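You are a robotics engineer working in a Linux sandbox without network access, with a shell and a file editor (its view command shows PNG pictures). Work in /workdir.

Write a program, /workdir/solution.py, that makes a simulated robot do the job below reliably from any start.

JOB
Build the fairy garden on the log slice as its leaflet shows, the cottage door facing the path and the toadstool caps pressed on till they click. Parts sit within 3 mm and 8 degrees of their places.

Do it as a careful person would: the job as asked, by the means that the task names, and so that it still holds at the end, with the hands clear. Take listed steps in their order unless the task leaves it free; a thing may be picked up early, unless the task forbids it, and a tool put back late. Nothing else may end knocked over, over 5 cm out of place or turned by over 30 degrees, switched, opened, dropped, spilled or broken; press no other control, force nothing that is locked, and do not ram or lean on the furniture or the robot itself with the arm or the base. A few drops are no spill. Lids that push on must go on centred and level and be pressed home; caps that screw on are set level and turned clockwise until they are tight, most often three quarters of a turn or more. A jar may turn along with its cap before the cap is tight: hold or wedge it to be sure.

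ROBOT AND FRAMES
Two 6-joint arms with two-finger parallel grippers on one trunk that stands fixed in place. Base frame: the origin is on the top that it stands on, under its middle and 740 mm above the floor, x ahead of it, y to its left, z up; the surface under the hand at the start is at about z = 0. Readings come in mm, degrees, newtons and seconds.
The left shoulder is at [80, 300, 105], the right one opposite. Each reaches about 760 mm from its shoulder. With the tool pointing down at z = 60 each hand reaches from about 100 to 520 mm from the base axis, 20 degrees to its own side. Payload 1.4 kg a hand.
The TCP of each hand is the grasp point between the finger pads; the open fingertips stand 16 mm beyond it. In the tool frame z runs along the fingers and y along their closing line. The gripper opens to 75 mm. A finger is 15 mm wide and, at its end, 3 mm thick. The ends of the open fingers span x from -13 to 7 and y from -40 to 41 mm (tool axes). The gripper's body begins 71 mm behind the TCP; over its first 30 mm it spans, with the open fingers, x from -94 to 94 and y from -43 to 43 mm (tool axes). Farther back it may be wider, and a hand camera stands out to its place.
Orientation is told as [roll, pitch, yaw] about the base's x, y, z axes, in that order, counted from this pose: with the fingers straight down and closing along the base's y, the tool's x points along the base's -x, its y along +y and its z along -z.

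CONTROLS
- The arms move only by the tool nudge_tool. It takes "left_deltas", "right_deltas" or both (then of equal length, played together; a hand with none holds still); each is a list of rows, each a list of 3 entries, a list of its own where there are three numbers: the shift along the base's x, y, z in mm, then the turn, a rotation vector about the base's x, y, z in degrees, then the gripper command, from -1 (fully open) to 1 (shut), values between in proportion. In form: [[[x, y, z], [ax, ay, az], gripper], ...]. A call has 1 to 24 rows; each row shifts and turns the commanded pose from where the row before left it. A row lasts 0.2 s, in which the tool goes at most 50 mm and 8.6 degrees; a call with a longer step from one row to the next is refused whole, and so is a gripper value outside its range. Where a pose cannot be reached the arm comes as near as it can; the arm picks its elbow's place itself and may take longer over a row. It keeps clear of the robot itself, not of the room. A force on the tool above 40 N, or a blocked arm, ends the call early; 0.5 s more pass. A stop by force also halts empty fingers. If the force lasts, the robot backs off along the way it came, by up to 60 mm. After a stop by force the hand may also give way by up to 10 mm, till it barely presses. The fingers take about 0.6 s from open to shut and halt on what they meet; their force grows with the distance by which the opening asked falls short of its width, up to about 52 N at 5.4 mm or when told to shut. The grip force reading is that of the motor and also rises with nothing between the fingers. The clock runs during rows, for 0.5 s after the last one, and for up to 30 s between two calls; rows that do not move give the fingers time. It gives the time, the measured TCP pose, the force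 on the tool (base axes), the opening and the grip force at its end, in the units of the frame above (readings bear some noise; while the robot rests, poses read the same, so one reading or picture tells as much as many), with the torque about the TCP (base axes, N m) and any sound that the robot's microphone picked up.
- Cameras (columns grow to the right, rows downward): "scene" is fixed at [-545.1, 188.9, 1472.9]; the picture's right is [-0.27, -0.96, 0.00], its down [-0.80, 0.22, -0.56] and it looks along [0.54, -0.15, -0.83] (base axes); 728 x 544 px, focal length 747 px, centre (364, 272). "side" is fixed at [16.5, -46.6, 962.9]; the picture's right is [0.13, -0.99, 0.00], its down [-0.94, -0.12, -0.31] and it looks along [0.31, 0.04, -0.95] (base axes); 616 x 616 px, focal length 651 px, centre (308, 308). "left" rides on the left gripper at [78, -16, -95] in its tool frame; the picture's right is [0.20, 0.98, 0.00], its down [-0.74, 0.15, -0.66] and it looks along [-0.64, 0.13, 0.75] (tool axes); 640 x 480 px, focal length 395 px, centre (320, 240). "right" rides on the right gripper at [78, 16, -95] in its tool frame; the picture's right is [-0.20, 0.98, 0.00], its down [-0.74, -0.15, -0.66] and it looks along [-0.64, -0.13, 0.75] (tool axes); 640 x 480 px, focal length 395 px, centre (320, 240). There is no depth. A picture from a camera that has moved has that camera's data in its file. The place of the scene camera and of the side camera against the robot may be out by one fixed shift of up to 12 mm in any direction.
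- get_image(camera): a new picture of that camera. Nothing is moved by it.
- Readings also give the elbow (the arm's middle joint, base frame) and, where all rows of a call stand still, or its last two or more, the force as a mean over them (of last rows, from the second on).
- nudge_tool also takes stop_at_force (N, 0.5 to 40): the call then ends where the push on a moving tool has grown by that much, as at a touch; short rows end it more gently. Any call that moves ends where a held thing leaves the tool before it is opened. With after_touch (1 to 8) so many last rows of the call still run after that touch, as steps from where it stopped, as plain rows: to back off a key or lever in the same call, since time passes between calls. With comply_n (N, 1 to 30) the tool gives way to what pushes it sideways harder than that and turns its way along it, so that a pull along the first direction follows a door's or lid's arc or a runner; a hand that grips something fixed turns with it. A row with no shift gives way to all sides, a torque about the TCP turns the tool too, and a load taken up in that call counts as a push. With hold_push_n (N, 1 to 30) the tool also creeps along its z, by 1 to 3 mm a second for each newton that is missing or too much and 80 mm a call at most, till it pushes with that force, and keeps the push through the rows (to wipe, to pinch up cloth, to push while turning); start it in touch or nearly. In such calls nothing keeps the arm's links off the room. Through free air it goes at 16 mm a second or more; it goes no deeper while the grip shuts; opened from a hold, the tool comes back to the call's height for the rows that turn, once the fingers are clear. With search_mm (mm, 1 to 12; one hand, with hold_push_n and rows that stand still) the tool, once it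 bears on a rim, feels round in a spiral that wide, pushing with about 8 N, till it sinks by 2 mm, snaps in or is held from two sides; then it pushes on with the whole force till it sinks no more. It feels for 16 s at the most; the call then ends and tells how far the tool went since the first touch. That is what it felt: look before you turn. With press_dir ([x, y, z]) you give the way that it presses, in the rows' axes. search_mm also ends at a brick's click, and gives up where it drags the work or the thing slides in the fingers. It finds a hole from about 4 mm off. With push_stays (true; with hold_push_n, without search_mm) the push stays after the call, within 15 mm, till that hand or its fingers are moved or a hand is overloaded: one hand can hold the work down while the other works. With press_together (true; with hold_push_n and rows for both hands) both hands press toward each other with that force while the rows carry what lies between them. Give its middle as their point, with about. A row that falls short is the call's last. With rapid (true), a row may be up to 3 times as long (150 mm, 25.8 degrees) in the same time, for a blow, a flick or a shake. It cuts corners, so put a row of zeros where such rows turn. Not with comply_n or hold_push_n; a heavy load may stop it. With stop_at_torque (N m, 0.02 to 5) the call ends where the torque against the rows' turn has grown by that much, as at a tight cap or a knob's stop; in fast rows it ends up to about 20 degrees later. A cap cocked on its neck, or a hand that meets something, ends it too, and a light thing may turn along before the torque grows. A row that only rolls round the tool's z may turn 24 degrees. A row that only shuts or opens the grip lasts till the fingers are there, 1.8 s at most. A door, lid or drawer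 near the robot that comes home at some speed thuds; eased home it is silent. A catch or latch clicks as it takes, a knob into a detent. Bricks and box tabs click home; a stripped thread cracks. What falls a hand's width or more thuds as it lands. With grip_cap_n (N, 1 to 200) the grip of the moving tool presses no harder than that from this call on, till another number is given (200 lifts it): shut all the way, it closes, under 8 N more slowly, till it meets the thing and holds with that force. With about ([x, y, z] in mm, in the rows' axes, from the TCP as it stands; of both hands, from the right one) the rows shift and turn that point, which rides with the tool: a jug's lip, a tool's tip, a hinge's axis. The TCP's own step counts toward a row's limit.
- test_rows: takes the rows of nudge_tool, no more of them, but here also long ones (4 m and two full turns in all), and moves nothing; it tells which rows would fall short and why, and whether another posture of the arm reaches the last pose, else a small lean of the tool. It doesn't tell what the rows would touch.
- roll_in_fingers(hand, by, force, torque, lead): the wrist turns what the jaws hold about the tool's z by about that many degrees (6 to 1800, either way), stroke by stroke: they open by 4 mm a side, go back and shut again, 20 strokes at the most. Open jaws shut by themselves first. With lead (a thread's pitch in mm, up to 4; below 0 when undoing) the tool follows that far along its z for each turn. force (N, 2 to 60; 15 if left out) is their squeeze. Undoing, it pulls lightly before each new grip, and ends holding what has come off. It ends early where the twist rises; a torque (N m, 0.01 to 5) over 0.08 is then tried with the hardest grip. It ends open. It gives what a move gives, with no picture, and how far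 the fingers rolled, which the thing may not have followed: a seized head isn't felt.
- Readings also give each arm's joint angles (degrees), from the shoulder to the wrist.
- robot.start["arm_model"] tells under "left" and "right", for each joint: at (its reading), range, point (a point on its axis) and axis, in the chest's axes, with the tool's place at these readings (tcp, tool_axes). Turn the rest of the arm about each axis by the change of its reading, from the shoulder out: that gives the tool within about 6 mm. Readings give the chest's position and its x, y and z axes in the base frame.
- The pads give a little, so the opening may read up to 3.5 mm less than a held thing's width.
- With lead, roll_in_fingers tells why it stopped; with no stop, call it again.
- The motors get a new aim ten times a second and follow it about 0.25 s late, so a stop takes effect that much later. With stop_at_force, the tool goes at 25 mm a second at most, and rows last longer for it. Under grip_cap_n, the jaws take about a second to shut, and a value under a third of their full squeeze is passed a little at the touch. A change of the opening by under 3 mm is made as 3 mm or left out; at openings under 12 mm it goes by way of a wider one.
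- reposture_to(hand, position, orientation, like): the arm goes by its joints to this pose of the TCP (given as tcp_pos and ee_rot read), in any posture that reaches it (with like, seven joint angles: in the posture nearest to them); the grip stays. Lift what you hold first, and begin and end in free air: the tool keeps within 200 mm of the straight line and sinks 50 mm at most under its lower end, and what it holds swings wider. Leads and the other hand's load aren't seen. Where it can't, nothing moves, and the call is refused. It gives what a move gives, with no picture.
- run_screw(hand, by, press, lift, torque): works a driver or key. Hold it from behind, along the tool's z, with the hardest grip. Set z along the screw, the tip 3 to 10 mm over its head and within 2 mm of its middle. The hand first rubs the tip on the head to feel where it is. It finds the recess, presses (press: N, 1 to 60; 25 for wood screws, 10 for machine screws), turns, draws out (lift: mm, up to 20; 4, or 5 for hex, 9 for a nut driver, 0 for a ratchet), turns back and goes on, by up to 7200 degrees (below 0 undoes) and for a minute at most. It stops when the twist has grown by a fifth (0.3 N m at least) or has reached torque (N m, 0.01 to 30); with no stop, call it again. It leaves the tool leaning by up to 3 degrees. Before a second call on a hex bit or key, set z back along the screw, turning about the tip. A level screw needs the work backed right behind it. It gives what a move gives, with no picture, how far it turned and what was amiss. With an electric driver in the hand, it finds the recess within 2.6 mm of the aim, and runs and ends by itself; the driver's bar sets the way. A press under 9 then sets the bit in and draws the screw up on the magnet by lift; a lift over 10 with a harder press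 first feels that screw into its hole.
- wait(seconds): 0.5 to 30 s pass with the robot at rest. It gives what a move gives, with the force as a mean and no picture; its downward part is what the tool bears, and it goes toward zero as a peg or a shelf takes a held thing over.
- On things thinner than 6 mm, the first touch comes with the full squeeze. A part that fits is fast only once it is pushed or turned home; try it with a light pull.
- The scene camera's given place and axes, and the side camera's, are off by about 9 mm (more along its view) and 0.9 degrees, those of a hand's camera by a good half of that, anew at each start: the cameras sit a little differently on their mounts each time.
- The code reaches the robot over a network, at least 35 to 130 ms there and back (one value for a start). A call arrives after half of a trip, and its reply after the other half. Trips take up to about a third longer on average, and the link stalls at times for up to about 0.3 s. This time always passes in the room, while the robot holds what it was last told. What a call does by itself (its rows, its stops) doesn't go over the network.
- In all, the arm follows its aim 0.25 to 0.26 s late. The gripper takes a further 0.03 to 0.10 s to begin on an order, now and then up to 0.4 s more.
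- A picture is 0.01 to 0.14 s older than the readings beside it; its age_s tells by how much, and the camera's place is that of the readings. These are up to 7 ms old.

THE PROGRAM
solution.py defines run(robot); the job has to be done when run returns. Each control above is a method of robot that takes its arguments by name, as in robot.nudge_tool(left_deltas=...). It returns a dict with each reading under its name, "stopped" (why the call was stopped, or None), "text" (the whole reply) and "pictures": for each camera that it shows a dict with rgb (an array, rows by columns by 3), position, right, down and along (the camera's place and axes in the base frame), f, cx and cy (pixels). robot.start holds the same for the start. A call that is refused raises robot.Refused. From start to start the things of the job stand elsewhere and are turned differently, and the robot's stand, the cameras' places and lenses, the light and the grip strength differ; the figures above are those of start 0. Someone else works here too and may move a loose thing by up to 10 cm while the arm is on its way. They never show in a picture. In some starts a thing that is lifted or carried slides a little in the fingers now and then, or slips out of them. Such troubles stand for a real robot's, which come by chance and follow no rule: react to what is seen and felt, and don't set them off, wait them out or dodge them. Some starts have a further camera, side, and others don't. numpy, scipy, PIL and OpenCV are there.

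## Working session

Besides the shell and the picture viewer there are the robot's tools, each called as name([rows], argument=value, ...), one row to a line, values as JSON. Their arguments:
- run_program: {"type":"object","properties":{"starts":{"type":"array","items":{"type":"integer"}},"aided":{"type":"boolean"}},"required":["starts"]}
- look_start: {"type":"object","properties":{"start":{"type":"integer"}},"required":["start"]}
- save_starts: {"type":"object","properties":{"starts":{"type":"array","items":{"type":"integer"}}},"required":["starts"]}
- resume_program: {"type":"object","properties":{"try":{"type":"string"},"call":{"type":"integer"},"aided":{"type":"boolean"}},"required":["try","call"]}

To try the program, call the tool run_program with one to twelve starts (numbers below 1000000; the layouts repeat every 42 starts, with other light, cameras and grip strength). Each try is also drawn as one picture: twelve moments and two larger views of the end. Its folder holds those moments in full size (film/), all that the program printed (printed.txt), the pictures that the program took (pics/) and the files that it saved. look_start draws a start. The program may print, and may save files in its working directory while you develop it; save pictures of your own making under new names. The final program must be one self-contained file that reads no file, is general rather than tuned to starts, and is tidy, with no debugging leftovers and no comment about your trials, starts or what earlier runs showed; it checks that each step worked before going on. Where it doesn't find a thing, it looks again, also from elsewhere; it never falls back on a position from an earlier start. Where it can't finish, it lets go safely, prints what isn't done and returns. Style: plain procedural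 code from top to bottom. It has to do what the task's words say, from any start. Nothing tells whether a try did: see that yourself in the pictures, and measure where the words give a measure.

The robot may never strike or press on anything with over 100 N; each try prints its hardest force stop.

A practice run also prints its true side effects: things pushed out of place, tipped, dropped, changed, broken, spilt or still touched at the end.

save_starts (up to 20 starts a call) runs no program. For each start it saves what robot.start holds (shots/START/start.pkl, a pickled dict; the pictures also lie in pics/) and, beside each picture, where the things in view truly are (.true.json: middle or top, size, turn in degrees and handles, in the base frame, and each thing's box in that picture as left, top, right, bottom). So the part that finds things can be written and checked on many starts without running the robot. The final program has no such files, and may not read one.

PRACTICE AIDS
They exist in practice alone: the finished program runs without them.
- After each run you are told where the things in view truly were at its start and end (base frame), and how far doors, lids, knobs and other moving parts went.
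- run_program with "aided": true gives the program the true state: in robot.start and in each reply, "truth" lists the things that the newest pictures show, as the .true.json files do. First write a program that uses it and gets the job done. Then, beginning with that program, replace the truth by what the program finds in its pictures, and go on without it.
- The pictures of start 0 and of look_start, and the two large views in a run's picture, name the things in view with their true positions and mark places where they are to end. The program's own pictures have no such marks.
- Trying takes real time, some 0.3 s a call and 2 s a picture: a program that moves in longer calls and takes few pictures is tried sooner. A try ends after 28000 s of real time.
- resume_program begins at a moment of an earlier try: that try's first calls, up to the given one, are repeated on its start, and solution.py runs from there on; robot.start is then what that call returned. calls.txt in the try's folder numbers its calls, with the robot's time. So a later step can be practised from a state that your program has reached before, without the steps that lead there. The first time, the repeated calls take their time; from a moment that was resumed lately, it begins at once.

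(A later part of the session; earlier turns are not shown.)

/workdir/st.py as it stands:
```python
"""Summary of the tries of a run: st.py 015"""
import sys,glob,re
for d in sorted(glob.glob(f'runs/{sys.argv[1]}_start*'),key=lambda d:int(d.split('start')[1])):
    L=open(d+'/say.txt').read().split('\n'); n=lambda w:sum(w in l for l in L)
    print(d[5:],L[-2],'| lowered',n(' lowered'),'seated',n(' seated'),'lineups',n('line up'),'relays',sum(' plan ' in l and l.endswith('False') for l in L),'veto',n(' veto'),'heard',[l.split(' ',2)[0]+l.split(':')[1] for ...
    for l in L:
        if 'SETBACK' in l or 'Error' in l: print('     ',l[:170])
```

run_program(starts=[630012,210003,210008,210009,210013,210014,210015,210016,210017,210018,210019,210021])

```text
start 630012: the program ran to its end; ended at 945 s after 794 calls; force stops 0; side effects: none; picture: runs/031_start630012/film.png
truly, at the start (base frame, mm): log slice middle [328.0, -72.0, 23.0], turned 77.0 degrees; fairy cottage middle [13.0, -163.0, 30.0], turned 156.0 degrees; cottage roof middle [220.0, -280.0, 19.0], turned -94.0 degrees; chimney pot middle [372.0, 206.0, 17.0], turned 73.0 degrees; toy lantern middle [242.0, 289.0, 49.0], turned -90.0 degrees; toadstool stem middle [343.0, 104.0, 24.0], turned -28.0 degrees; toadstool stem middle [69.0, 136.0, 24.0], turned 176.0 degrees; toadstool stem middle [124.0, 263.0, 24.0], turned -171.0 degrees; picket fence middle [409.0, -284.0, 31.0], turned -89.0 degrees; picket fence middle [453.0, -283.0, 31.0], turned -89.0 degrees; rose arch middle [497.0, -282.0, 50.0], turned -89.0 degrees; toadstool cap middle [360.0, 161.0, 10.0], turned 83.0 degrees; toadstool cap middle [307.0, 317.0, 10.0], turned 35.0 degrees; toadstool cap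 middle [441.0, 169.0, 10.0], turned -33.0 degrees; fence holder middle [453.0, -283.0, 10.0], turned -89.0 degrees; peg holder middle [242.0, 205.0, 10.0], turned -90.0 degrees
truly, at the end (base frame, mm): log slice middle [328.0, -72.0, 23.0], turned 77.0 degrees; fairy cottage middle [277.0, -60.0, 58.0], turned 78.0 degrees; cottage roof middle [277.0, -60.0, 99.0], turned -102.0 degrees; chimney pot middle [277.0, -59.0, 125.0], turned 28.0 degrees; toy lantern middle [346.0, -19.0, 67.0], turned -103.0 degrees; toadstool stem middle [254.0, -126.0, 51.0], turned -71.0 degrees; toadstool stem middle [303.0, -152.0, 51.0], turned -90.0 degrees; toadstool stem middle [295.0, 14.0, 51.0], turned 25.0 degrees; picket fence middle [371.0, -150.0, 49.0], turned -132.0 degrees; picket fence middle [400.0, -20.0, 49.0], turned -75.0 degrees; rose arch middle [414.0, -92.0, 68.0], turned -103.0 degrees; toadstool cap middle [254.0, -126.0, 76.0], turned 115.0 degrees; toadstool cap middle [303.0, -152.0, 76.0], turned 64.0 degrees; toadstool cap middle [295.0, 14.0, 76.0], turned -31.0 degrees; peg holder middle [242.0, 205.0, 10.0], turned -90.0 degrees; thumb nut middle [292.0, 570.0, 7.0], turned -90.0 degrees
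Setback: the right arm would meet the robot itself
Setback: the left arm would meet the robot itself
Setback: the right arm would meet the robot itself
Setback: the right arm would meet the robot itself
Setback: the right arm would meet the robot itself
The garden is built.

start 210003: the program ran to its end; ended at 1010 s after 888 calls; force stops 0; side effects: none; picture: runs/031_start210003/film.png
truly, at the start (base frame, mm): log slice middle [304.0, -253.0, 23.0], turned -94.0 degrees; fairy cottage middle [132.0, -374.0, 30.0], turned -104.0 degrees; cottage roof middle [100.0, -620.0, 19.0], turned 9.0 degrees; chimney pot middle [297.0, -8.0, 17.0], turned 93.0 degrees; toy lantern middle [118.0, 55.0, 49.0], turned -87.0 degrees; toadstool stem middle [427.0, -21.0, 24.0], turned 82.0 degrees; toadstool stem middle [390.0, -52.0, 24.0], turned 0.0 degrees; toadstool stem middle [292.0, -79.0, 24.0], turned 39.0 degrees; picket fence middle [305.0, -534.0, 31.0], turned -86.0 degrees; picket fence middle [349.0, -531.0, 31.0], turned -86.0 degrees; rose arch middle [393.0, -528.0, 50.0], turned -86.0 degrees; toadstool cap middle [502.0, 65.0, 10.0], turned -152.0 degrees; toadstool cap middle [353.0, 192.0, 10.0], turned -133.0 degrees; toadstool cap middle [247.0, 202.0, 10.0], turned 87.0 degrees; handle bar middle [382.0, 390.0, 32.0], turned -84.0 degrees; thumb nut middle [292.0, 370.0, 7.0], turned -90.0 degrees
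truly, at the end (base frame, mm): log slice middle [304.0, -253.0, 23.0], turned -94.0 degrees; fairy cottage middle [355.0, -256.0, 58.0], turned -94.0 degrees; cottage roof middle [354.0, -256.0, 99.0], turned 86.0 degrees; chimney pot middle [354.0, -256.0, 125.0], turned 39.0 degrees; toy lantern middle [294.0, -308.0, 67.0], turned 177.0 degrees; toadstool stem middle [350.0, -333.0, 51.0], turned 0.0 degrees; toadstool stem middle [316.0, -170.0, 51.0], turned -37.0 degrees; toadstool stem middle [368.0, -187.0, 51.0], turned 58.0 degrees; picket fence middle [249.0, -183.0, 49.0], turned 58.0 degrees; picket fence middle [240.0, -315.0, 49.0], turned -66.0 degrees; rose arch middle [216.0, -247.0, 68.0], turned -94.0 degrees; toadstool cap middle [316.0, -170.0, 76.0], turned -158.0 degrees; toadstool cap middle [350.0, -333.0, 76.0], turned 162.0 degrees; toadstool cap middle [368.0, -187.0, 76.0], turned -17.0 degrees; thumb nut middle [292.0, 370.0, 7.0], turned -90.0 degrees; thumb nut middle [292.0, 450.0, 7.0], turned -90.0 degrees
Setback: the fingers didn't shut on the cottage as they should
Setback: the roof isn't where it was
The garden is built.

start 210008: the program ran to its end; ended at 826 s after 729 calls; force stops 0; side effects: none; picture: runs/031_start210008/film.png
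truly, at the start (base frame, mm): log slice middle [343.0, 1.0, 23.0], turned -87.0 degrees; fairy cottage middle [113.0, 2.0, 30.0], turned 122.0 degrees; cottage roof middle [155.0, -157.0, 19.0], turned 36.0 degrees; chimney pot middle [198.0, 158.0, 17.0], turned 141.0 degrees; toy lantern middle [242.0, 389.0, 49.0], turned -90.0 degrees; toadstool stem middle [314.0, 475.0, 24.0], turned -22.0 degrees; toadstool stem middle [185.0, -74.0, 24.0], turned -99.0 degrees; toadstool stem middle [137.0, 335.0, 24.0], turned 66.0 degrees; picket fence middle [345.0, -230.0, 31.0], turned -108.0 degrees; picket fence middle [387.0, -243.0, 31.0], turned -108.0 degrees; rose arch middle [429.0, -257.0, 50.0], turned -108.0 degrees; toadstool cap middle [381.0, 236.0, 10.0], turned -96.0 degrees; toadstool cap middle [421.0, 464.0, 10.0], turned 137.0 degrees; toadstool cap middle [139.0, 160.0, 10.0], turned 87.0 degrees; fence holder middle [387.0, -243.0, 10.0], turned -108.0 degrees; thumb nut middle [292.0, 670.0, 7.0], turned -90.0 degrees
truly, at the end (base frame, mm): log slice middle [343.0, 1.0, 23.0], turned -87.0 degrees; fairy cottage middle [394.0, 3.0, 58.0], turned -87.0 degrees; cottage roof middle [393.0, 2.0, 99.0], turned 93.0 degrees; chimney pot middle [393.0, 2.0, 125.0], turned 101.0 degrees; toy lantern middle [340.0, -55.0, 67.0], turned 167.0 degrees; toadstool stem middle [343.0, 85.0, 51.0], turned -32.0 degrees; toadstool stem middle [398.0, 74.0, 51.0], turned -54.0 degrees; toadstool stem middle [399.0, -72.0, 51.0], turned -157.0 degrees; picket fence middle [280.0, 63.0, 49.0], turned -115.0 degrees; picket fence middle [287.0, -68.0, 49.0], turned -58.0 degrees; rose arch middle [254.0, -5.0, 68.0], turned -86.0 degrees; toadstool cap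 middle [398.0, 74.0, 76.0], turned -110.0 degrees; toadstool cap middle [343.0, 85.0, 76.0], turned 56.0 degrees; toadstool cap middle [399.0, -72.0, 76.0], turned -28.0 degrees; peg holder middle [242.0, 305.0, 10.0], turned -90.0 degrees; fence holder middle [386.0, -244.0, 10.0], turned -108.0 degrees
The garden is built.

start 210009: the program ran to its end; ended at 838 s after 734 calls; force stops 0; side effects: none; picture: runs/031_start210009/film.png
truly, at the start (base frame, mm): log slice middle [236.0, 9.0, 23.0], turned 91.0 degrees; fairy cottage middle [414.0, 88.0, 30.0], turned -19.0 degrees; cottage roof middle [203.0, -196.0, 19.0], turned 174.0 degrees; chimney pot middle [423.0, 211.0, 17.0], turned -168.0 degrees; toy lantern middle [259.0, 373.0, 49.0], turned -92.0 degrees; toadstool stem middle [315.0, 351.0, 24.0], turned 18.0 degrees; toadstool stem middle [406.0, 277.0, 24.0], turned -107.0 degrees; toadstool stem middle [378.0, 391.0, 24.0], turned -162.0 degrees; picket fence middle [344.0, -191.0, 31.0], turned -94.0 degrees; picket fence middle [388.0, -195.0, 31.0], turned -94.0 degrees; rose arch middle [432.0, -198.0, 50.0], turned -94.0 degrees; toadstool cap middle [41.0, 122.0, 10.0], turned -14.0 degrees; toadstool cap middle [448.0, 359.0, 10.0], turned 107.0 degrees; toadstool cap middle [343.0, 249.0, 10.0], turned -40.0 degrees; fence holder middle [388.0, -195.0, 10.0], turned -94.0 degrees; peg holder middle [256.0, 289.0, 10.0], turned -92.0 degrees
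truly, at the end (base frame, mm): log slice middle [236.0, 9.0, 23.0], turned 91.0 degrees; fairy cottage middle [183.0, 9.0, 58.0], turned 91.0 degrees; cottage roof middle [183.0, 8.0, 99.0], turned -89.0 degrees; chimney pot middle [183.0, 8.0, 125.0], turned 150.0 degrees; toy lantern middle [241.0, 65.0, 67.0], turned 179.0 degrees; toadstool stem middle [177.0, -62.0, 51.0], turned -33.0 degrees; toadstool stem middle [183.0, 84.0, 51.0], turned -78.0 degrees; toadstool stem middle [231.0, -75.0, 51.0], turned 138.0 degrees; picket fence middle [295.0, -55.0, 49.0], turned -117.0 degrees; picket fence middle [293.0, 76.0, 49.0], turned -61.0 degrees; rose arch middle [324.0, 11.0, 68.0], turned -89.0 degrees; toadstool cap middle [183.0, 84.0, 76.0], turned 93.0 degrees; toadstool cap middle [177.0, -62.0, 76.0], turned 23.0 degrees; toadstool cap middle [231.0, -75.0, 76.0], turned -72.0 degrees; peg holder middle [256.0, 289.0, 10.0], turned -92.0 degrees; fence holder middle [388.0, -195.0, 10.0], turned -95.0 degrees
The garden is built.

start 210013: the program ran to its end; ended at 912 s after 812 calls; force stops 0; side effects: none; picture: runs/031_start210013/film.png
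truly, at the start (base frame, mm): log slice middle [341.0, -145.0, 23.0], turned -88.0 degrees; fairy cottage middle [316.0, -587.0, 30.0], turned -103.0 degrees; cottage roof middle [286.0, -339.0, 19.0], turned 19.0 degrees; chimney pot middle [132.0, 252.0, 17.0], turned 115.0 degrees; toy lantern middle [229.0, 221.0, 49.0], turned -90.0 degrees; toadstool stem middle [294.0, 12.0, 24.0], turned -149.0 degrees; toadstool stem middle [159.0, -224.0, 24.0], turned 53.0 degrees; toadstool stem middle [447.0, 50.0, 24.0], turned -141.0 degrees; picket fence middle [437.0, -429.0, 31.0], turned -53.0 degrees; picket fence middle [473.0, -403.0, 31.0], turned -53.0 degrees; rose arch middle [508.0, -377.0, 50.0], turned -53.0 degrees; toadstool cap middle [295.0, 126.0, 10.0], turned 110.0 degrees; toadstool cap middle [323.0, 210.0, 10.0], turned -26.0 degrees; toadstool cap middle [345.0, 324.0, 10.0], turned -28.0 degrees; fence holder middle [473.0, -403.0, 10.0], turned -53.0 degrees; handle bar middle [382.0, 490.0, 32.0], turned -84.0 degrees
truly, at the end (base frame, mm): log slice middle [341.0, -145.0, 23.0], turned -88.0 degrees; fairy cottage middle [393.0, -143.0, 58.0], turned -87.0 degrees; cottage roof middle [392.0, -142.0, 99.0], turned 93.0 degrees; chimney pot middle [393.0, -142.0, 125.0], turned -27.0 degrees; toy lantern middle [338.0, -201.0, 67.0], turned -165.0 degrees; toadstool stem middle [399.0, -72.0, 51.0], turned -168.0 degrees; toadstool stem middle [397.0, -218.0, 51.0], turned 19.0 degrees; toadstool stem middle [345.0, -60.0, 51.0], turned -161.0 degrees; picket fence middle [280.0, -81.0, 49.0], turned -115.0 degrees; picket fence middle [285.0, -213.0, 49.0], turned -60.0 degrees; rose arch middle [253.0, -148.0, 68.0], turned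 -88.0 degrees; toadstool cap middle [399.0, -72.0, 76.0], turned 108.0 degrees; toadstool cap middle [345.0, -60.0, 76.0], turned 19.0 degrees; toadstool cap middle [397.0, -218.0, 76.0], turned 148.0 degrees; thumb nut middle [292.0, 470.0, 7.0], turned -90.0 degrees; handle bar middle [382.0, 490.0, 32.0], turned -84.0 degrees
Setback: the left arm would meet the robot itself
Setback: the cap isn't where it was
The garden is built.

start 210014: the program ran to its end; ended at 802 s after 725 calls; force stops 0; side effects: none; picture: runs/031_start210014/film.png
truly, at the start (base frame, mm): log slice middle [307.0, 127.0, 23.0], turned -134.0 degrees; fairy cottage middle [240.0, -134.0, 30.0], turned 151.0 degrees; cottage roof middle [46.0, 141.0, 19.0], turned 89.0 degrees; chimney pot middle [471.0, 225.0, 17.0], turned 141.0 degrees; toy lantern middle [517.0, 483.0, 49.0], turned -133.0 degrees; toadstool stem middle [375.0, 290.0, 24.0], turned 23.0 degrees; toadstool stem middle [469.0, 299.0, 24.0], turned 159.0 degrees; toadstool stem middle [292.0, 479.0, 24.0], turned -34.0 degrees; picket fence middle [97.0, -40.0, 31.0], turned -130.0 degrees; picket fence middle [131.0, -68.0, 31.0], turned -130.0 degrees; rose arch middle [165.0, -96.0, 50.0], turned -130.0 degrees; toadstool cap middle [337.0, 570.0, 10.0], turned -20.0 degrees; toadstool cap middle [566.0, 213.0, 10.0], turned -114.0 degrees; toadstool cap middle [578.0, 349.0, 10.0], turned -39.0 degrees; fence holder middle [131.0, -68.0, 10.0], turned -130.0 degrees; peg holder middle [460.0, 421.0, 10.0], turned -133.0 degrees
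truly, at the end (base frame, mm): log slice middle [307.0, 127.0, 23.0], turned -134.0 degrees; fairy cottage middle [344.0, 92.0, 58.0], turned -134.0 degrees; cottage roof middle [344.0, 92.0, 99.0], turned 46.0 degrees; chimney pot middle [344.0, 92.0, 125.0], turned 106.0 degrees; toy lantern middle [264.0, 91.0, 67.0], turned 165.0 degrees; toadstool stem middle [371.0, 183.0, 51.0], turned 17.0 degrees; toadstool stem middle [291.0, 36.0, 51.0], turned 67.0 degrees; toadstool stem middle [399.0, 135.0, 51.0], turned 16.0 degrees; picket fence middle [312.0, 216.0, 49.0], turned 18.0 degrees; picket fence middle [219.0, 122.0, 49.0], turned -107.0 degrees; rose arch middle [245.0, 189.0, 68.0], turned -134.0 degrees; toadstool cap middle [399.0, 135.0, 76.0], turned -63.0 degrees; toadstool cap middle [291.0, 36.0, 76.0], turned -98.0 degrees; toadstool cap middle [371.0, 183.0, 76.0], turned -79.0 degrees; peg holder middle [460.0, 421.0, 10.0], turned -133.0 degrees; fence holder middle [130.0, -68.0, 10.0], turned -130.0 degrees
The garden is built.

start 210015: the program ran to its end; ended at 920 s after 806 calls; force stops 0; side effects: none; picture: runs/031_start210015/film.png
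truly, at the start (base frame, mm): log slice middle [332.0, -110.0, 23.0], turned -90.0 degrees; fairy cottage middle [157.0, -273.0, 30.0], turned 34.0 degrees; cottage roof middle [301.0, -445.0, 19.0], turned -50.0 degrees; chimney pot middle [297.0, 244.0, 17.0], turned -118.0 degrees; toy lantern middle [169.0, 238.0, 49.0], turned -87.0 degrees; toadstool stem middle [237.0, 143.0, 24.0], turned -22.0 degrees; toadstool stem middle [247.0, 258.0, 24.0], turned 52.0 degrees; toadstool stem middle [244.0, 52.0, 24.0], turned 62.0 degrees; picket fence middle [430.0, -301.0, 31.0], turned -95.0 degrees; picket fence middle [474.0, -305.0, 31.0], turned -95.0 degrees; rose arch middle [518.0, -308.0, 50.0], turned -95.0 degrees; toadstool cap middle [321.0, 107.0, 10.0], turned 153.0 degrees; toadstool cap middle [381.0, 107.0, 10.0], turned -143.0 degrees; toadstool cap middle [303.0, 313.0, 10.0], turned 53.0 degrees; fence holder middle [474.0, -305.0, 10.0], turned -95.0 degrees; handle bar middle [382.0, 540.0, 32.0], turned -84.0 degrees
truly, at the end (base frame, mm): log slice middle [332.0, -110.0, 23.0], turned -90.0 degrees; fairy cottage middle [384.0, -110.0, 58.0], turned -90.0 degrees; cottage roof middle [384.0, -109.0, 99.0], turned 90.0 degrees; chimney pot middle [384.0, -110.0, 125.0], turned -88.0 degrees; toy lantern middle [326.0, -166.0, 67.0], turned -105.0 degrees; toadstool stem middle [338.0, -26.0, 51.0], turned -40.0 degrees; toadstool stem middle [384.0, -186.0, 51.0], turned 49.0 degrees; toadstool stem middle [392.0, -40.0, 51.0], turned 38.0 degrees; picket fence middle [273.0, -44.0, 49.0], turned -118.0 degrees; picket fence middle [273.0, -176.0, 49.0], turned -62.0 degrees; rose arch middle [244.0, -110.0, 68.0], turned -90.0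 degrees; toadstool cap middle [392.0, -40.0, 76.0], turned 153.0 degrees; toadstool cap middle [338.0, -26.0, 76.0], turned 162.0 degrees; toadstool cap middle [384.0, -186.0, 76.0], turned -162.0 degrees; peg holder middle [174.0, 154.0, 10.0], turned -87.0 degrees; handle bar middle [382.0, 540.0, 32.0], turned -84.0 degrees
Setback: the right arm would meet the robot itself
The garden is built.

start 210016: the program ran to its end; ended at 928 s after 759 calls; force stops 0; side effects: none; picture: runs/031_start210016/film.png
truly, at the start (base frame, mm): log slice middle [327.0, -36.0, 23.0], turned -85.0 degrees; fairy cottage middle [85.0, 90.0, 30.0], turned 147.0 degrees; cottage roof middle [203.0, -284.0, 19.0], turned -32.0 degrees; chimney pot middle [313.0, 134.0, 17.0], turned 64.0 degrees; toy lantern middle [258.0, 352.0, 49.0], turned -91.0 degrees; toadstool stem middle [399.0, 297.0, 24.0], turned -24.0 degrees; toadstool stem middle [198.0, 121.0, 24.0], turned 107.0 degrees; toadstool stem middle [96.0, 168.0, 24.0], turned -152.0 degrees; picket fence middle [338.0, -253.0, 31.0], turned -102.0 degrees; picket fence middle [381.0, -262.0, 31.0], turned -102.0 degrees; rose arch middle [424.0, -271.0, 50.0], turned -102.0 degrees; toadstool cap middle [415.0, 189.0, 10.0], turned 156.0 degrees; toadstool cap middle [402.0, 411.0, 10.0], turned -81.0 degrees; toadstool cap middle [161.0, 288.0, 10.0], turned -140.0 degrees; fence holder middle [381.0, -262.0, 10.0], turned -102.0 degrees; peg holder middle [256.0, 268.0, 10.0], turned -91.0 degrees
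truly, at the end (base frame, mm): log slice middle [327.0, -36.0, 23.0], turned -85.0 degrees; fairy cottage middle [379.0, -32.0, 58.0], turned -85.0 degrees; cottage roof middle [378.0, -32.0, 99.0], turned 95.0 degrees; chimney pot middle [378.0, -32.0, 125.0], turned 37.0 degrees; toy lantern middle [326.0, -93.0, 67.0], turned -147.0 degrees; toadstool stem middle [327.0, 47.0, 51.0], turned -38.0 degrees; toadstool stem middle [382.0, 38.0, 51.0], turned 81.0 degrees; toadstool stem middle [385.0, -108.0, 51.0], turned -177.0 degrees; picket fence middle [263.0, 24.0, 49.0], turned -113.0 degrees; picket fence middle [274.0, -107.0, 49.0], turned -57.0 degrees; rose arch middle [240.0, -44.0, 68.0], turned -86.0 degrees; toadstool cap middle [382.0, 38.0, 76.0], turned 152.0 degrees; toadstool cap middle [327.0, 47.0, 76.0], turned -124.0 degrees; toadstool cap middle [385.0, -108.0, 76.0], turned -28.0 degrees; peg holder middle [256.0, 268.0, 10.0], turned -91.0 degrees; fence holder middle [380.0, -262.0, 10.0], turned -102.0 degrees
Setback: the cap isn't where it was
The garden is built.

start 210017: the program ran to its end; ended at 3076 s after 1822 calls; force stops 1, the hardest at 40 N; side effects: none; picture: runs/031_start210017/film.png
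truly, at the start (base frame, mm): log slice middle [387.0, 129.0, 23.0], turned 137.0 degrees; fairy cottage middle [134.0, 176.0, 30.0], turned 55.0 degrees; cottage roof middle [112.0, 32.0, 19.0], turned -40.0 degrees; chimney pot middle [688.0, 456.0, 17.0], turned 160.0 degrees; toy lantern middle [588.0, 457.0, 49.0], turned -135.0 degrees; toadstool stem middle [431.0, 404.0, 24.0], turned -89.0 degrees; toadstool stem middle [356.0, 502.0, 24.0], turned 136.0 degrees; toadstool stem middle [260.0, 310.0, 24.0], turned 91.0 degrees; picket fence middle [185.0, -38.0, 31.0], turned -114.0 degrees; picket fence middle [225.0, -57.0, 31.0], turned -114.0 degrees; rose arch middle [265.0, -75.0, 50.0], turned -114.0 degrees; toadstool cap middle [552.0, 205.0, 10.0], turned -91.0 degrees; toadstool cap middle [663.0, 234.0, 10.0], turned 170.0 degrees; toadstool cap middle [764.0, 423.0, 10.0], turned 33.0 degrees; peg holder middle [528.0, 398.0, 10.0], turned -135.0 degrees; fence holder middle [225.0, -57.0, 10.0], turned -114.0 degrees
truly, at the end (base frame, mm): log slice middle [387.0, 129.0, 23.0], turned 137.0 degrees; fairy cottage middle [352.0, 91.0, 58.0], turned 136.0 degrees; cottage roof middle [351.0, 91.0, 99.0], turned -44.0 degrees; chimney pot middle [351.0, 91.0, 125.0], turned 46.0 degrees; toy lantern middle [575.0, 454.0, 50.0], turned -133.0 degrees; toadstool stem middle [297.0, 143.0, 51.0], turned -177.0 degrees; toadstool stem middle [397.0, 38.0, 51.0], turned 110.0 degrees; toadstool stem middle [445.0, 68.0, 51.0], turned 81.0 degrees; picket fence middle [185.0, -38.0, 31.0], turned -114.0 degrees; picket fence middle [225.0, -57.0, 31.0], turned -114.0 degrees; rose arch middle [265.0, -75.0, 50.0], turned -114.0 degrees;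 toadstool cap middle [397.0, 38.0, 76.0], turned -87.0 degrees; toadstool cap middle [445.0, 68.0, 76.0], turned 94.0 degrees; toadstool cap middle [297.0, 143.0, 76.0], turned -56.0 degrees; fence holder middle [225.0, -57.0, 10.0], turned -114.0 degrees; peg holder middle [528.0, 398.0, 10.0], turned -135.0 degrees
Setback: the cottage isn't where it was
Setback: a move of the right hand ended early: stopped in row 11 (right hand): the force on the tool passed its limit at 40 N (the readings are from after the stop); the commanded pose is now the measured one
Setback: a lantern wasn't found
Setback: a lantern wasn't found
Setback: a lantern wasn't found
Setback: a lantern wasn't found
Setback: a lantern wasn't found
Not done: lantern, fence, fence, arch

start 210018: the program ran to its end; ended at 938 s after 826 calls; force stops 0; side effects: none; picture: runs/031_start210018/film.png
truly, at the start (base frame, mm): log slice middle [349.0, -108.0, 23.0], turned -96.0 degrees; fairy cottage middle [182.0, -299.0, 30.0], turned 65.0 degrees; cottage roof middle [334.0, -441.0, 19.0], turned 80.0 degrees; chimney pot middle [158.0, 226.0, 17.0], turned 149.0 degrees; toy lantern middle [124.0, 171.0, 49.0], turned -78.0 degrees; toadstool stem middle [144.0, 338.0, 24.0], turned -179.0 degrees; toadstool stem middle [110.0, -82.0, 24.0], turned 56.0 degrees; toadstool stem middle [224.0, 50.0, 24.0], turned 6.0 degrees; picket fence middle [334.0, -334.0, 31.0], turned -92.0 degrees; picket fence middle [378.0, -336.0, 31.0], turned -92.0 degrees; rose arch middle [422.0, -338.0, 50.0], turned -92.0 degrees; toadstool cap middle [143.0, -219.0, 10.0], turned -123.0 degrees; toadstool cap middle [365.0, 181.0, 10.0], turned -36.0 degrees; toadstool cap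 middle [290.0, 405.0, 10.0], turned 111.0 degrees; fence holder middle [378.0, -336.0, 10.0], turned -92.0 degrees; handle bar middle [382.0, 590.0, 32.0], turned -84.0 degrees
truly, at the end (base frame, mm): log slice middle [349.0, -108.0, 23.0], turned -96.0 degrees; fairy cottage middle [400.0, -112.0, 58.0], turned -96.0 degrees; cottage roof middle [401.0, -112.0, 99.0], turned -96.0 degrees; chimney pot middle [401.0, -112.0, 125.0], turned 54.0 degrees; toy lantern middle [337.0, -163.0, 67.0], turned -156.0 degrees; toadstool stem middle [392.0, -189.0, 51.0], turned 133.0 degrees; toadstool stem middle [416.0, -44.0, 51.0], turned 95.0 degrees; toadstool stem middle [364.0, -24.0, 51.0], turned -2.0 degrees; picket fence middle [297.0, -36.0, 49.0], turned 56.0 degrees; picket fence middle [283.0, -166.0, 49.0], turned -69.0 degrees; rose arch middle [261.0, -99.0, 68.0], turned -96.0 degrees; toadstool cap middle [392.0, -189.0, 76.0], turned -99.0 degrees; toadstool cap middle [416.0, -44.0, 76.0], turned -115.0 degrees; toadstool cap middle [364.0, -24.0, 76.0], turned -19.0 degrees; fence holder middle [378.0, -337.0, 10.0], turned -92.0 degrees; thumb nut middle [292.0, 570.0, 7.0], turned -90.0 degrees
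Setback: the left arm would meet the robot itself
The garden is built.

start 210019: the program ran to its end; ended at 1255 s after 939 calls; force stops 0; side effects: none; picture: runs/031_start210019/film.png
truly, at the start (base frame, mm): log slice middle [222.0, -77.0, 23.0], turned -25.0 degrees; fairy cottage middle [439.0, -209.0, 30.0], turned 118.0 degrees; cottage roof middle [249.0, -351.0, 19.0], turned 92.0 degrees; chimney pot middle [411.0, 249.0, 17.0], turned -138.0 degrees; toy lantern middle [255.0, 301.0, 49.0], turned -90.0 degrees; toadstool stem middle [334.0, 212.0, 24.0], turned -49.0 degrees; toadstool stem middle [126.0, 233.0, 24.0], turned -166.0 degrees; toadstool stem middle [190.0, 219.0, 8.0], turned 92.0 degrees; picket fence middle [341.0, -304.0, 31.0], turned -97.0 degrees; picket fence middle [384.0, -309.0, 31.0], turned -97.0 degrees; rose arch middle [428.0, -315.0, 50.0], turned -97.0 degrees; toadstool cap middle [416.0, -18.0, 10.0], turned 8.0 degrees; toadstool cap middle [413.0, 175.0, 10.0], turned 119.0 degrees; toadstool cap middle [57.0, 163.0, 10.0], turned 157.0 degrees; fence holder middle [384.0, -309.0, 10.0], turned -97.0 degrees; peg holder middle [255.0, 217.0, 10.0], turned -90.0 degrees
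truly, at the end (base frame, mm): log slice middle [222.0, -77.0, 23.0], turned -25.0 degrees; fairy cottage middle [244.0, -31.0, 58.0], turned -25.0 degrees; cottage roof middle [243.0, -31.0, 99.0], turned 155.0 degrees; chimney pot middle [243.0, -32.0, 125.0], turned 167.0 degrees; toy lantern middle [270.0, -107.0, 67.0], turned 39.0 degrees; toadstool stem middle [184.0, 7.0, 51.0], turned -109.0 degrees; toadstool stem middle [148.0, -37.0, 51.0], turned 50.0 degrees; toadstool stem middle [313.0, -63.0, 51.0], turned 121.0 degrees; picket fence middle [137.0, -103.0, 49.0], turned 126.0 degrees; picket fence middle [256.0, -159.0, 49.0], turned 3.0 degrees; rose arch middle [184.0, -157.0, 68.0], turned -26.0 degrees; toadstool cap middle [184.0, 7.0, 76.0], turned 55.0 degrees; toadstool cap middle [148.0, -37.0, 76.0], turned 82.0 degrees; toadstool cap middle [313.0, -63.0, 76.0], turned -60.0 degrees; peg holder middle [255.0, 217.0, 10.0], turned -90.0 degrees; fence holder middle [384.0, -309.0, 10.0], turned -97.0 degrees
Setback: the left arm would meet the robot itself
Setback: the lantern slipped out of the fingers
The garden is built.

start 210021: the program ran to its end; ended at 988 s after 805 calls; force stops 0; side effects: none; picture: runs/031_start210021/film.png
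truly, at the start (base frame, mm): log slice middle [361.0, 234.0, 23.0], turned 88.0 degrees; fairy cottage middle [173.0, 289.0, 30.0], turned 18.0 degrees; cottage roof middle [83.0, 122.0, 19.0], turned -71.0 degrees; chimney pot middle [300.0, 650.0, 17.0], turned -85.0 degrees; toy lantern middle [239.0, 579.0, 49.0], turned -92.0 degrees; toadstool stem middle [70.0, 616.0, 24.0], turned -64.0 degrees; toadstool stem middle [252.0, 686.0, 24.0], turned -10.0 degrees; toadstool stem middle [390.0, 564.0, 24.0], turned 1.0 degrees; picket fence middle [320.0, 20.0, 31.0], turned -105.0 degrees; picket fence middle [363.0, 9.0, 31.0], turned -105.0 degrees; rose arch middle [405.0, -3.0, 50.0], turned -105.0 degrees; toadstool cap middle [164.0, 381.0, 10.0], turned -172.0 degrees; toadstool cap middle [326.0, 453.0, 10.0], turned 168.0 degrees; toadstool cap middle [406.0, 437.0, 10.0], turned -11.0 degrees; pump barrel middle [303.0, -506.0, 67.0], turned -90.0 degrees; fairy garden leaflet middle [635.0, 213.0, 133.0], turned -90.0 degrees
truly, at the end (base frame, mm): log slice middle [361.0, 234.0, 23.0], turned 88.0 degrees; fairy cottage middle [309.0, 235.0, 58.0], turned 88.0 degrees; cottage roof middle [308.0, 235.0, 99.0], turned -92.0 degrees; chimney pot middle [308.0, 235.0, 125.0], turned 178.0 degrees; toy lantern middle [369.0, 290.0, 67.0], turned 90.0 degrees; toadstool stem middle [299.0, 166.0, 51.0], turned 150.0 degrees; toadstool stem middle [312.0, 312.0, 51.0], turned -21.0 degrees; toadstool stem middle [353.0, 150.0, 51.0], turned -55.0 degrees; picket fence middle [418.0, 166.0, 49.0], turned 60.0 degrees; picket fence middle [422.0, 299.0, 49.0], turned -64.0 degrees; rose arch middle [449.0, 232.0, 68.0], turned -92.0 degrees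; toadstool cap middle [353.0, 150.0, 76.0], turned -125.0 degrees; toadstool cap middle [299.0, 166.0, 76.0], turned 71.0 degrees; toadstool cap middle [312.0, 312.0, 76.0], turned -67.0 degrees; pump barrel middle [303.0, -506.0, 67.0], turned -90.0 degrees; peg holder middle [237.0, 495.0, 10.0], turned -92.0 degrees
Setback: the cap slipped out of the fingers
The garden is built.
```

```bash
cd /workdir; python st.py 031 | cut -c1-200; grep -v "follow\|line up\|load \|choose\|confirm\| miss " runs/031_start210017/say.txt | grep -n "SETBACK\|plan \|======\|shove\|found\|heard" | cut -c1-330 | head -70
```

```text
031_start210003 888 1010s cpu 110.38 | lowered 16 seated 11 lineups 59 relays 0 veto 0 heard []
      102 185s SETBACK the fingers didn't shut on the cottage as they should
      283 401s SETBACK the roof isn't where it was
031_start210008 729 826s cpu 79.49 | lowered 13 seated 10 lineups 53 relays 0 veto 0 heard []
031_start210009 734 837s cpu 78.11 | lowered 13 seated 10 lineups 56 relays 0 veto 0 heard []
031_start210013 812 912s cpu 100.87 | lowered 13 seated 10 lineups 55 relays 2 veto 1 heard []
      163 238s SETBACK the left arm would meet the robot itself
      368 445s SETBACK the cap isn't where it was
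031_start210014 725 802s cpu 72.78 | lowered 14 seated 10 lineups 53 relays 0 veto 0 heard []
031_start210015 806 920s cpu 100.11 | lowered 14 seated 10 lineups 59 relays 2 veto 1 heard []
      83 156s SETBACK the right arm would meet the robot itself
031_start210016 759 928s cpu 90.35 | lowered 13 seated 10 lineups 50 relays 0 veto 0 heard []
      374 462s SETBACK the cap isn't where it was
031_start210017 1822 3076s cpu 354.04 | lowered 9 seated 6 lineups 41 relays 0 veto 1 heard []
      207 416s SETBACK the cottage isn't where it was
      847 1249s SETBACK a move of the right hand ended early: stopped in row 11 (right hand): the force on the tool passed its limit at 40 N (the readings are from after the st
      1057 1668s SETBACK a lantern wasn't found
      1235 2000s SETBACK a lantern wasn't found
      1421 2335s SETBACK a lantern wasn't found
      1614 2670s SETBACK a lantern wasn't found
      1815 3060s SETBACK a lantern wasn't found
031_start210018 826 938s cpu 94.03 | lowered 13 seated 10 lineups 61 relays 2 veto 1 heard []
      365 444s SETBACK the left arm would meet the robot itself
031_start210019 939 1255s cpu 144.54 | lowered 13 seated 10 lineups 47 relays 2 veto 1 heard ['591 thud']
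      276 365s SETBACK the left arm would meet the robot itself
      591 742s SETBACK the lantern slipped out of the fingers
031_start210021 805 988s cpu 85.44 | lowered 14 seated 10 lineups 51 relays 0 veto 0 heard ['443 thud']
      443 546s SETBACK the cap slipped out of the fingers
031_start630012 794 945s cpu 149.59 | lowered 14 seated 10 lineups 59 relays 0 veto 7 heard []
      332 418s SETBACK the right arm would meet the robot itself
      338 436s SETBACK the left arm would meet the robot itself
      343 452s SETBACK the right arm would meet the robot itself
      345 465s SETBACK the right arm would meet the robot itself
      360 495s SETBACK the right arm would meet the robot itself
1:4 10s ====== cottage (0, 52, 28, 0)
63:149 336s found [('slice', [379.0, 129.0, 26.0]), ('fence holder', [216.0, -56.0, 10.0]), ('cottage', [126.0, 177.0, 30.0]), ('roof', [103.0, 33.0, 19.0]), ('fence', [216.0, -56.0, 32.0]), ('fence', [176.0, -38.0, 32.0]), ('arch', [256.0, -74.0, 50.0]), ('stem', [252.0, 310.0, 24.0]), ('stem', [348.0, 501.0, 24.0]), ('stem', [
64:149 336s ====== cottage (0, 52, 28, 0)
68:156 357s ====== cottage (0, 52, 28, 0)
69:156 357s plan [126.02, 176.72, 30.05] left 1.1 50 3.0 [0.0, 0.0, 0.0] True
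75:177 385s ====== cottage (0, 52, 28, 0)
87:207 416s SETBACK the cottage isn't where it was
108:226 445s ====== roof (0, 52, 80, 0)
110:226 445s ====== roof (0, 52, 80, 0)
111:226 445s plan [103.78, 32.97, 19.2] left 0.57 54.6 15.0 [0.0, 0.0, 0.0] True
117:246 476s ====== roof (0, 52, 80, 0)
131:283 506s ====== pot (0, 52, 108, 0)
132:283 506s plan [675.7, 455.28, 17.05] left 3.66 16.5 48.0 [0.0, 0.0, 0.0] True
137:304 529s ====== pot (0, 52, 108, 0)
150:336 559s ====== stem (-70, 60, 27, 0)
151:336 559s plan [348.28, 501.87, 23.5] left 0.82 16 12.0 [0.0, 0.0, 0.0] True
156:354 582s ====== stem (-70, 60, 27, 0)
169:383 610s ====== stem (-84, 6, 27, 0)
170:383 610s plan [251.6, 309.97, 23.5] left 0.52 16 15.0 [0.0, 0.0, 0.0] True
175:401 631s ====== stem (-84, 6, 27, 0)
187:428 656s ====== stem (76, 52, 27, 0)
188:428 656s plan [421.88, 404.28, 23.5] left 0.65 16 15.0 [0.0, 0.0, 0.0] True
193:446 676s ====== stem (76, 52, 27, 0)
205:476 705s ====== cap (-70, 60, 66, 0)
206:476 705s plan [544.28, 205.14, 9.5] left 0.99 32 15.0 [0.0, 0.0, 0.0] True
211:496 727s ====== cap (-70, 60, 66, 0)
222:521 751s heard : snap
225:527 758s ====== cap (-84, 6, 66, 0)
226:527 758s plan [654.04, 233.55, 9.5] left 2.06 32 36.0 [0.0, 0.0, 0.0] True
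231:547 777s ====== cap (-84, 6, 66, 0)
243:570 800s heard : snap
246:576 807s ====== cap (76, 52, 66, 0)
247:576 807s shove left [-113.07, 57.61, -30.63, 759.69, 427.56, 23.66] [-64.72, -47.02, -2.5]
269:633 901s ====== cap (76, 52, 66, 0)
270:633 901s shove left [91.77, 101.93, 49.71, 748.74, 406.69, 19.96] [-79.56, -8.36, -1.25]
292:688 996s ====== cap (76, 52, 66, 0)
293:688 996s plan [672.32, 399.66, 9.5] left 2.9 32 39.0 [0.0, 0.0, 0.0] True
298:706 1018s ====== cap (76, 52, 66, 0)
311:739 1048s heard : snap
314:745 1056s ====== lantern (56, -6, 27, 0)
335:847 1249s SETBACK a move of the right hand ended early: stopped in row 11 (right hand): the force on the tool passed its limit at 40 N (the readings are from after the stop); the commanded pose is now the measured one
374:906 1377s ====== lantern (56, -6, 27, 0)
412:1057 1668s found [('slice', [379.0, 130.0, 26.0]), ('fence holder', [216.0, -56.0, 10.0]), ('fence', [216.0, -56.0, 32.0]), ('fence', [176.0, -38.0, 32.0]), ('arch', [257.0, -74.0, 50.0]), ('cottage', [344.0, 92.0, 58.0]), ('roof', [345.0, 91.0, 99.0]), ('pot', [344.0, 91.0, 125.0]), ('stem', [389.0, 39.0, 50.0]), ('stem', [
413:1057 1668s SETBACK a lantern wasn't found
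440:1099 1763s ====== lantern (56, -6, 27, 0)
472:1235 2000s found [('slice', [379.0, 130.0, 26.0]), ('fence holder', [216.0, -56.0, 10.0]), ('fence', [216.0, -56.0, 32.0]), ('fence', [176.0, -38.0, 32.0]), ('arch', [257.0, -74.0, 50.0]), ('cottage', [344.0, 92.0, 58.0]), ('roof', [345.0, 91.0, 99.0]), ('pot', [344.0, 91.0, 125.0]), ('stem', [389.0, 39.0, 50.0]), ('stem', [
473:1235 2000s SETBACK a lantern wasn't found
498:1271 2061s ====== lantern (56, -6, 27, 0)
535:1421 2335s found [('slice', [379.0, 130.0, 26.0]), ('fence holder', [216.0, -56.0, 10.0]), ('fence', [216.0, -56.0, 32.0]), ('fence', [176.0, -38.0, 32.0]), ('arch', [257.0, -74.0, 50.0]), ('cottage', [344.0, 92.0, 58.0]), ('roof', [345.0, 91.0, 99.0]), ('pot', [344.0, 91.0, 125.0]), ('stem', [389.0, 38.0, 50.0]), ('stem', [
536:1421 2335s SETBACK a lantern wasn't found
569:1474 2431s ====== lantern (56, -6, 27, 0)
604:1614 2670s found [('slice', [379.0, 130.0, 26.0]), ('fence holder', [216.0, -56.0, 10.0]), ('fence', [216.0, -56.0, 32.0]), ('fence', [176.0, -38.0, 32.0]), ('arch', [257.0, -74.0, 50.0]), ('cottage', [344.0, 92.0, 58.0]), ('roof', [345.0, 91.0, 99.0]), ('pot', [344.0, 91.0, 125.0]), ('stem', [389.0, 38.0, 50.0]), ('stem', [
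605:1614 2670s SETBACK a lantern wasn't found
634:1665 2779s ====== lantern (56, -6, 27, 0)
667:1815 3060s found [('slice', [379.0, 130.0, 26.0]), ('fence holder', [216.0, -56.0, 10.0]), ('fence', [216.0, -56.0, 32.0]), ('fence', [176.0, -38.0, 32.0]), ('arch', [257.0, -74.0, 50.0]), ('cottage', [344.0, 92.0, 58.0]), ('roof', [345.0, 91.0, 99.0]), ('pot', [344.0, 91.0, 125.0]), ('stem', [389.0, 38.0, 50.0]), ('stem', [
668:1815 3060s SETBACK a lantern wasn't found
```

```bash
cd /workdir && head -64 runs/031_start210017/say.txt | grep -i "holder\|lantern\|travel\|slice" | cut -c1-260; echo; awk '$1>=745 && $1<=906' runs/031_start210017/say.txt | cut -c1-220 | head -60
```

```text
5 10s travel left [[-10.0, -38.0, 91.0, 82.0, 75.0, 80.0]]
41 66s travel right [[-10.0, -38.0, 91.0, 82.0, 75.0, 80.0]]
77 123s slice []
77 123s slice [(0.64, 406.0, 124.0), (0.22, 97.0, -627.0), (0.09, -33.0, -927.0)]
77 123s confirm slice [378.47, 126.65, 26.5] 0.56 [0.72, 0.3, 0.74, 0.65, 0.73, 0.19, 0.2, 0.73]
77 123s fence holder []
77 123s fence holder [(0.68, 214.0, -56.0), (0.49, 33.0, -479.0), (0.49, 164.0, -590.0), (0.41, -95.0, -858.0), (0.27, 453.0, -163.0), (0.12, 487.0, 345.0)]
77 123s confirm fence holder [214.93, -56.23, 10.0] 0.47 [0.55, 0.49, 0.62, 0.53, 0.48, 0.14, 0.55, 0.49]
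77 123s peg holder []
77 123s peg holder [(0.45, 158.0, -657.0), (0.42, 65.0, -461.0), (0.38, -33.0, -844.0), (0.31, 504.0, -116.0), (0.25, 488.0, -63.0), (0.22, 482.0, 364.0)]
77 123s confirm peg holder [156.38, -659.87, 10.0] 0.2 [0.25, 0.21, 0.19]
77 123s confirm peg holder [56.76, -451.83, 10.0] 0.17 [0.19, 0.19]
77 123s confirm peg holder [-32.83, -841.15, 10.0] 0.15 [0.21, 0.11, 0.17]
77 123s lantern [(0.0, 340.0, 174.0)]
77 123s lantern [(0.28, 362.0, -134.0), (0.19, 627.0, 471.0), (0.16, 360.0, 121.0), (0.15, 397.0, 22.0), (0.12, 309.0, 243.0), (0.12, 271.0, 140.0)]
77 123s peg holder []
77 123s peg holder [(0.46, 153.0, -664.0), (0.42, 66.0, -462.0), (0.38, -30.0, -845.0), (0.31, 503.0, -117.0), (0.26, 538.0, 16.0), (0.22, 484.0, 365.0)]
77 123s confirm peg holder [158.38, -657.69, 10.0] 0.2 [0.25, 0.21, 0.19]
77 123s confirm peg holder [89.76, -486.34, 10.0] 0.16 [0.16, 0.2, 0.16]
77 123s confirm peg holder [-23.92, -836.61, 10.0] 0.13 [0.18, 0.12, 0.12]
78 123s travel right [[-6.0, -16.0, 131.0, 56.0, 135.0, 36.0]]

745 1056s observe cap 0.52 0.77 1.0 136 [-0.04, 0.24, 0.65, 0.78, -0.68, 0.24]
745 1056s ====== lantern (56, -6, 27, 0)
746 1056s travel left [[-1.0, -38.0, 91.0, 82.0, 85.0, 83.0]]
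786 1120s travel right [[-4.0, -38.0, 91.0, 82.0, 83.0, 85.0]]
821 1176s peg holder []
821 1176s peg holder [(0.71, -165.0, -553.0), (0.46, 147.0, -662.0), (0.44, -4.0, -818.0), (0.39, 104.0, -496.0), (0.28, 582.0, -11.0), (0.24, 461.0, -100.0)]
821 1176s choose [0.34, 0.1, 0.1] [[0.0, 0.0, 48.0], [0.0, 0.0, 174.0], [0.0, 0.0, 0.0]]
821 1176s confirm peg holder [-151.07, -537.82, 10.0] 0.15 [0.18]
821 1176s choose [0.27, 0.27] [[0.0, 0.0, 42.0], [0.0, 0.0, 132.0]]
821 1176s confirm peg holder [152.63, -550.63, 10.0] 0.23 [0.31, 0.22, 0.2]
821 1176s choose [0.21, 0.07, 0.08] [[0.0, 0.0, 42.0], [0.0, 0.0, 138.0], [0.0, 0.0, 0.0]]
821 1176s confirm peg holder [20.1, -790.27, 10.0] 0.16 [0.26, 0.15, 0.1]
821 1176s choose [0.26, 0.08, 0.08] [[0.0, 0.0, 138.0], [0.0, 0.0, 96.0], [0.0, 0.0, 24.0]]
821 1176s confirm peg holder [93.08, -490.81, 10.0] 0.19 [0.27, 0.18, 0.16]
821 1176s lantern [(-0.01, 340.0, 174.0)]
821 1176s lantern [(0.21, 355.0, 72.0), (0.2, 659.0, 520.0), (0.16, 299.0, 200.0), (0.16, 398.0, 39.0), (0.15, 421.0, -172.0), (0.14, -58.0, -531.0)]
821 1176s peg holder []
821 1176s peg holder [(0.71, -165.0, -553.0), (0.46, 146.0, -663.0), (0.45, -5.0, -817.0), (0.38, 104.0, -496.0), (0.28, 580.0, -9.0), (0.24, 461.0, -100.0)]
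821 1176s choose [0.4, 0.09, 0.11] [[0.0, 0.0, 48.0], [0.0, 0.0, 174.0], [0.0, 0.0, 0.0]]
821 1176s confirm peg holder [-176.12, -561.01, 10.0] 0.27 [0.34]
821 1176s choose [0.27, 0.27] [[0.0, 0.0, 42.0], [0.0, 0.0, 132.0]]
821 1176s confirm peg holder [150.66, -662.24, 10.0] 0.21 [0.21, 0.19, 0.27]
821 1176s choose [0.22, 0.07] [[0.0, 0.0, 42.0], [0.0, 0.0, 138.0]]
821 1176s confirm peg holder [20.65, -789.88, 10.0] 0.16 [0.27, 0.15, 0.1]
821 1176s choose [0.25, 0.08, 0.09] [[0.0, 0.0, 138.0], [0.0, 0.0, 30.0], [0.0, 0.0, 96.0]]
821 1176s confirm peg holder [93.16, -490.87, 10.0] 0.19 [0.27, 0.18, 0.15]
824 1176s travel right [[-29.0, -31.0, 90.0, 75.0, 93.0, 0.0], [-116.0, -18.0, 77.0, 79.0, 96.0, -87.0], [-113.0, 7.0, 93.0, 75.0, 109.0, -84.0]]
829 1198s peg holder []
829 1198s peg holder [(0.47, -111.0, -495.0), (0.46, 145.0, -663.0), (0.45, -5.0, -817.0), (0.41, 99.0, -495.0), (0.36, -241.0, -624.0), (0.24, 461.0, -100.0)]
829 1198s choose [0.23, 0.06] [[0.0, 0.0, 48.0], [0.0, 0.0, 174.0]]
829 1198s confirm peg holder [-149.32, -543.27, 10.0] 0.23 [0.21, 0.3]
829 1198s choose [0.27, 0.25] [[0.0, 0.0, 42.0], [0.0, 0.0, 132.0]]
829 1198s confirm peg holder [150.63, -662.27, 10.0] 0.21 [0.21, 0.19, 0.26]
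829 1198s choose [0.22, 0.07] [[0.0, 0.0, 42.0], [0.0, 0.0, 138.0]]
829 1198s confirm peg holder [20.96, -789.52, 10.0] 0.16 [0.26, 0.15, 0.1]
829 1198s choose [0.27, 0.11] [[0.0, 0.0, 132.0], [0.0, 0.0, 36.0]]
829 1198s confirm peg holder [93.13, -490.86, 10.0] 0.19 [0.27, 0.18, 0.15]
829 1198s confirm peg holder [-244.73, -629.62, 10.0] 0.16 [0.18]
830 1198s travel right [[-136.0, 5.0, 93.0, 82.0, 85.0, -7.0]]
833 1209s peg holder []
833 1209s peg holder [(0.46, 147.0, -662.0), (0.46, 5.0, -808.0), (0.39, -246.0, -628.0), (0.38, 104.0, -496.0), (0.33, -137.0, -517.0), (0.28, 468.0, -96.0)]
833 1209s choose [0.27, 0.28] [[0.0, 0.0, 42.0], [0.0, 0.0, 132.0]]
833 1209s confirm peg holder [152.6, -550.68, 10.0] 0.23 [0.31, 0.22, 0.2]
833 1209s choose [0.22, 0.07, 0.08] [[0.0, 0.0, 42.0], [0.0, 0.0, 138.0], [0.0, 0.0, 0.0]]
833 1209s confirm peg holder [20.82, -789.73, 10.0] 0.16 [0.26, 0.15, 0.1]
833 1209s choose [0.16, 0.08, 0.09, 0.08] [[0.0, 0.0, 42.0], [0.0, 0.0, 108.0], [0.0, 0.0, 0.0], [0.0, 0.0, 162.0]]
833 1209s confirm peg holder [-278.68, -660.95, 10.0] 0.14 [0.17, 0.13]
833 1209s choose [0.26, 0.1, 0.08] [[0.0, 0.0, 138.0], [0.0, 0.0, 36.0], [0.0, 0.0, 96.0]]
833 1209s confirm peg holder [93.17, -490.91, 10.0] 0.19 [0.27, 0.18, 0.15]
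836 1209s travel right [[-141.0, -21.0, 84.0, 78.0, 88.0, -10.0], [-40.0, -30.0, 89.0, 72.0, 97.0, 50.0], [-26.0, -13.0, 97.0, 73.0, 120.0, 58.0]]
841 1227s peg holder []
841 1227s peg holder [(0.46, 130.0, -664.0), (0.41, -43.0, -851.0), (0.39, -242.0, -623.0), (0.39, 103.0, -494.0), (0.33, -137.0, -517.0), (0.28, 468.0, -96.0)]
841 1227s choose [0.24, 0.15] [[0.0, 0.0, 42.0], [0.0, 0.0, 138.0]]
841 1227s confirm peg holder [150.35, -662.26, 10.0] 0.2 [0.19, 0.21, 0.19, 0.27]
841 1227s choose [0.2, 0.07] [[0.0, 0.0, 42.0], [0.0, 0.0, 84.0]]
841 1227s confirm peg holder [19.65, -790.47, 10.0] 0.14 [0.09, 0.26, 0.15, 0.1]
841 1227s choose [0.19, 0.08, 0.09, 0.08] [[0.0, 0.0, 42.0], [0.0, 0.0, 114.0], [0.0, 0.0, 0.0], [0.0, 0.0, 162.0]]
841 1227s confirm peg holder [-276.45, -656.26, 10.0] 0.17 [0.23, 0.13]
841 1227s choose [0.26, 0.09, 0.11] [[0.0, 0.0, 138.0], [0.0, 0.0, 96.0], [0.0, 0.0, 36.0]]
841 1227s confirm peg holder [93.13, -490.95, 10.0] 0.2 [0.27, 0.18, 0.15]
```

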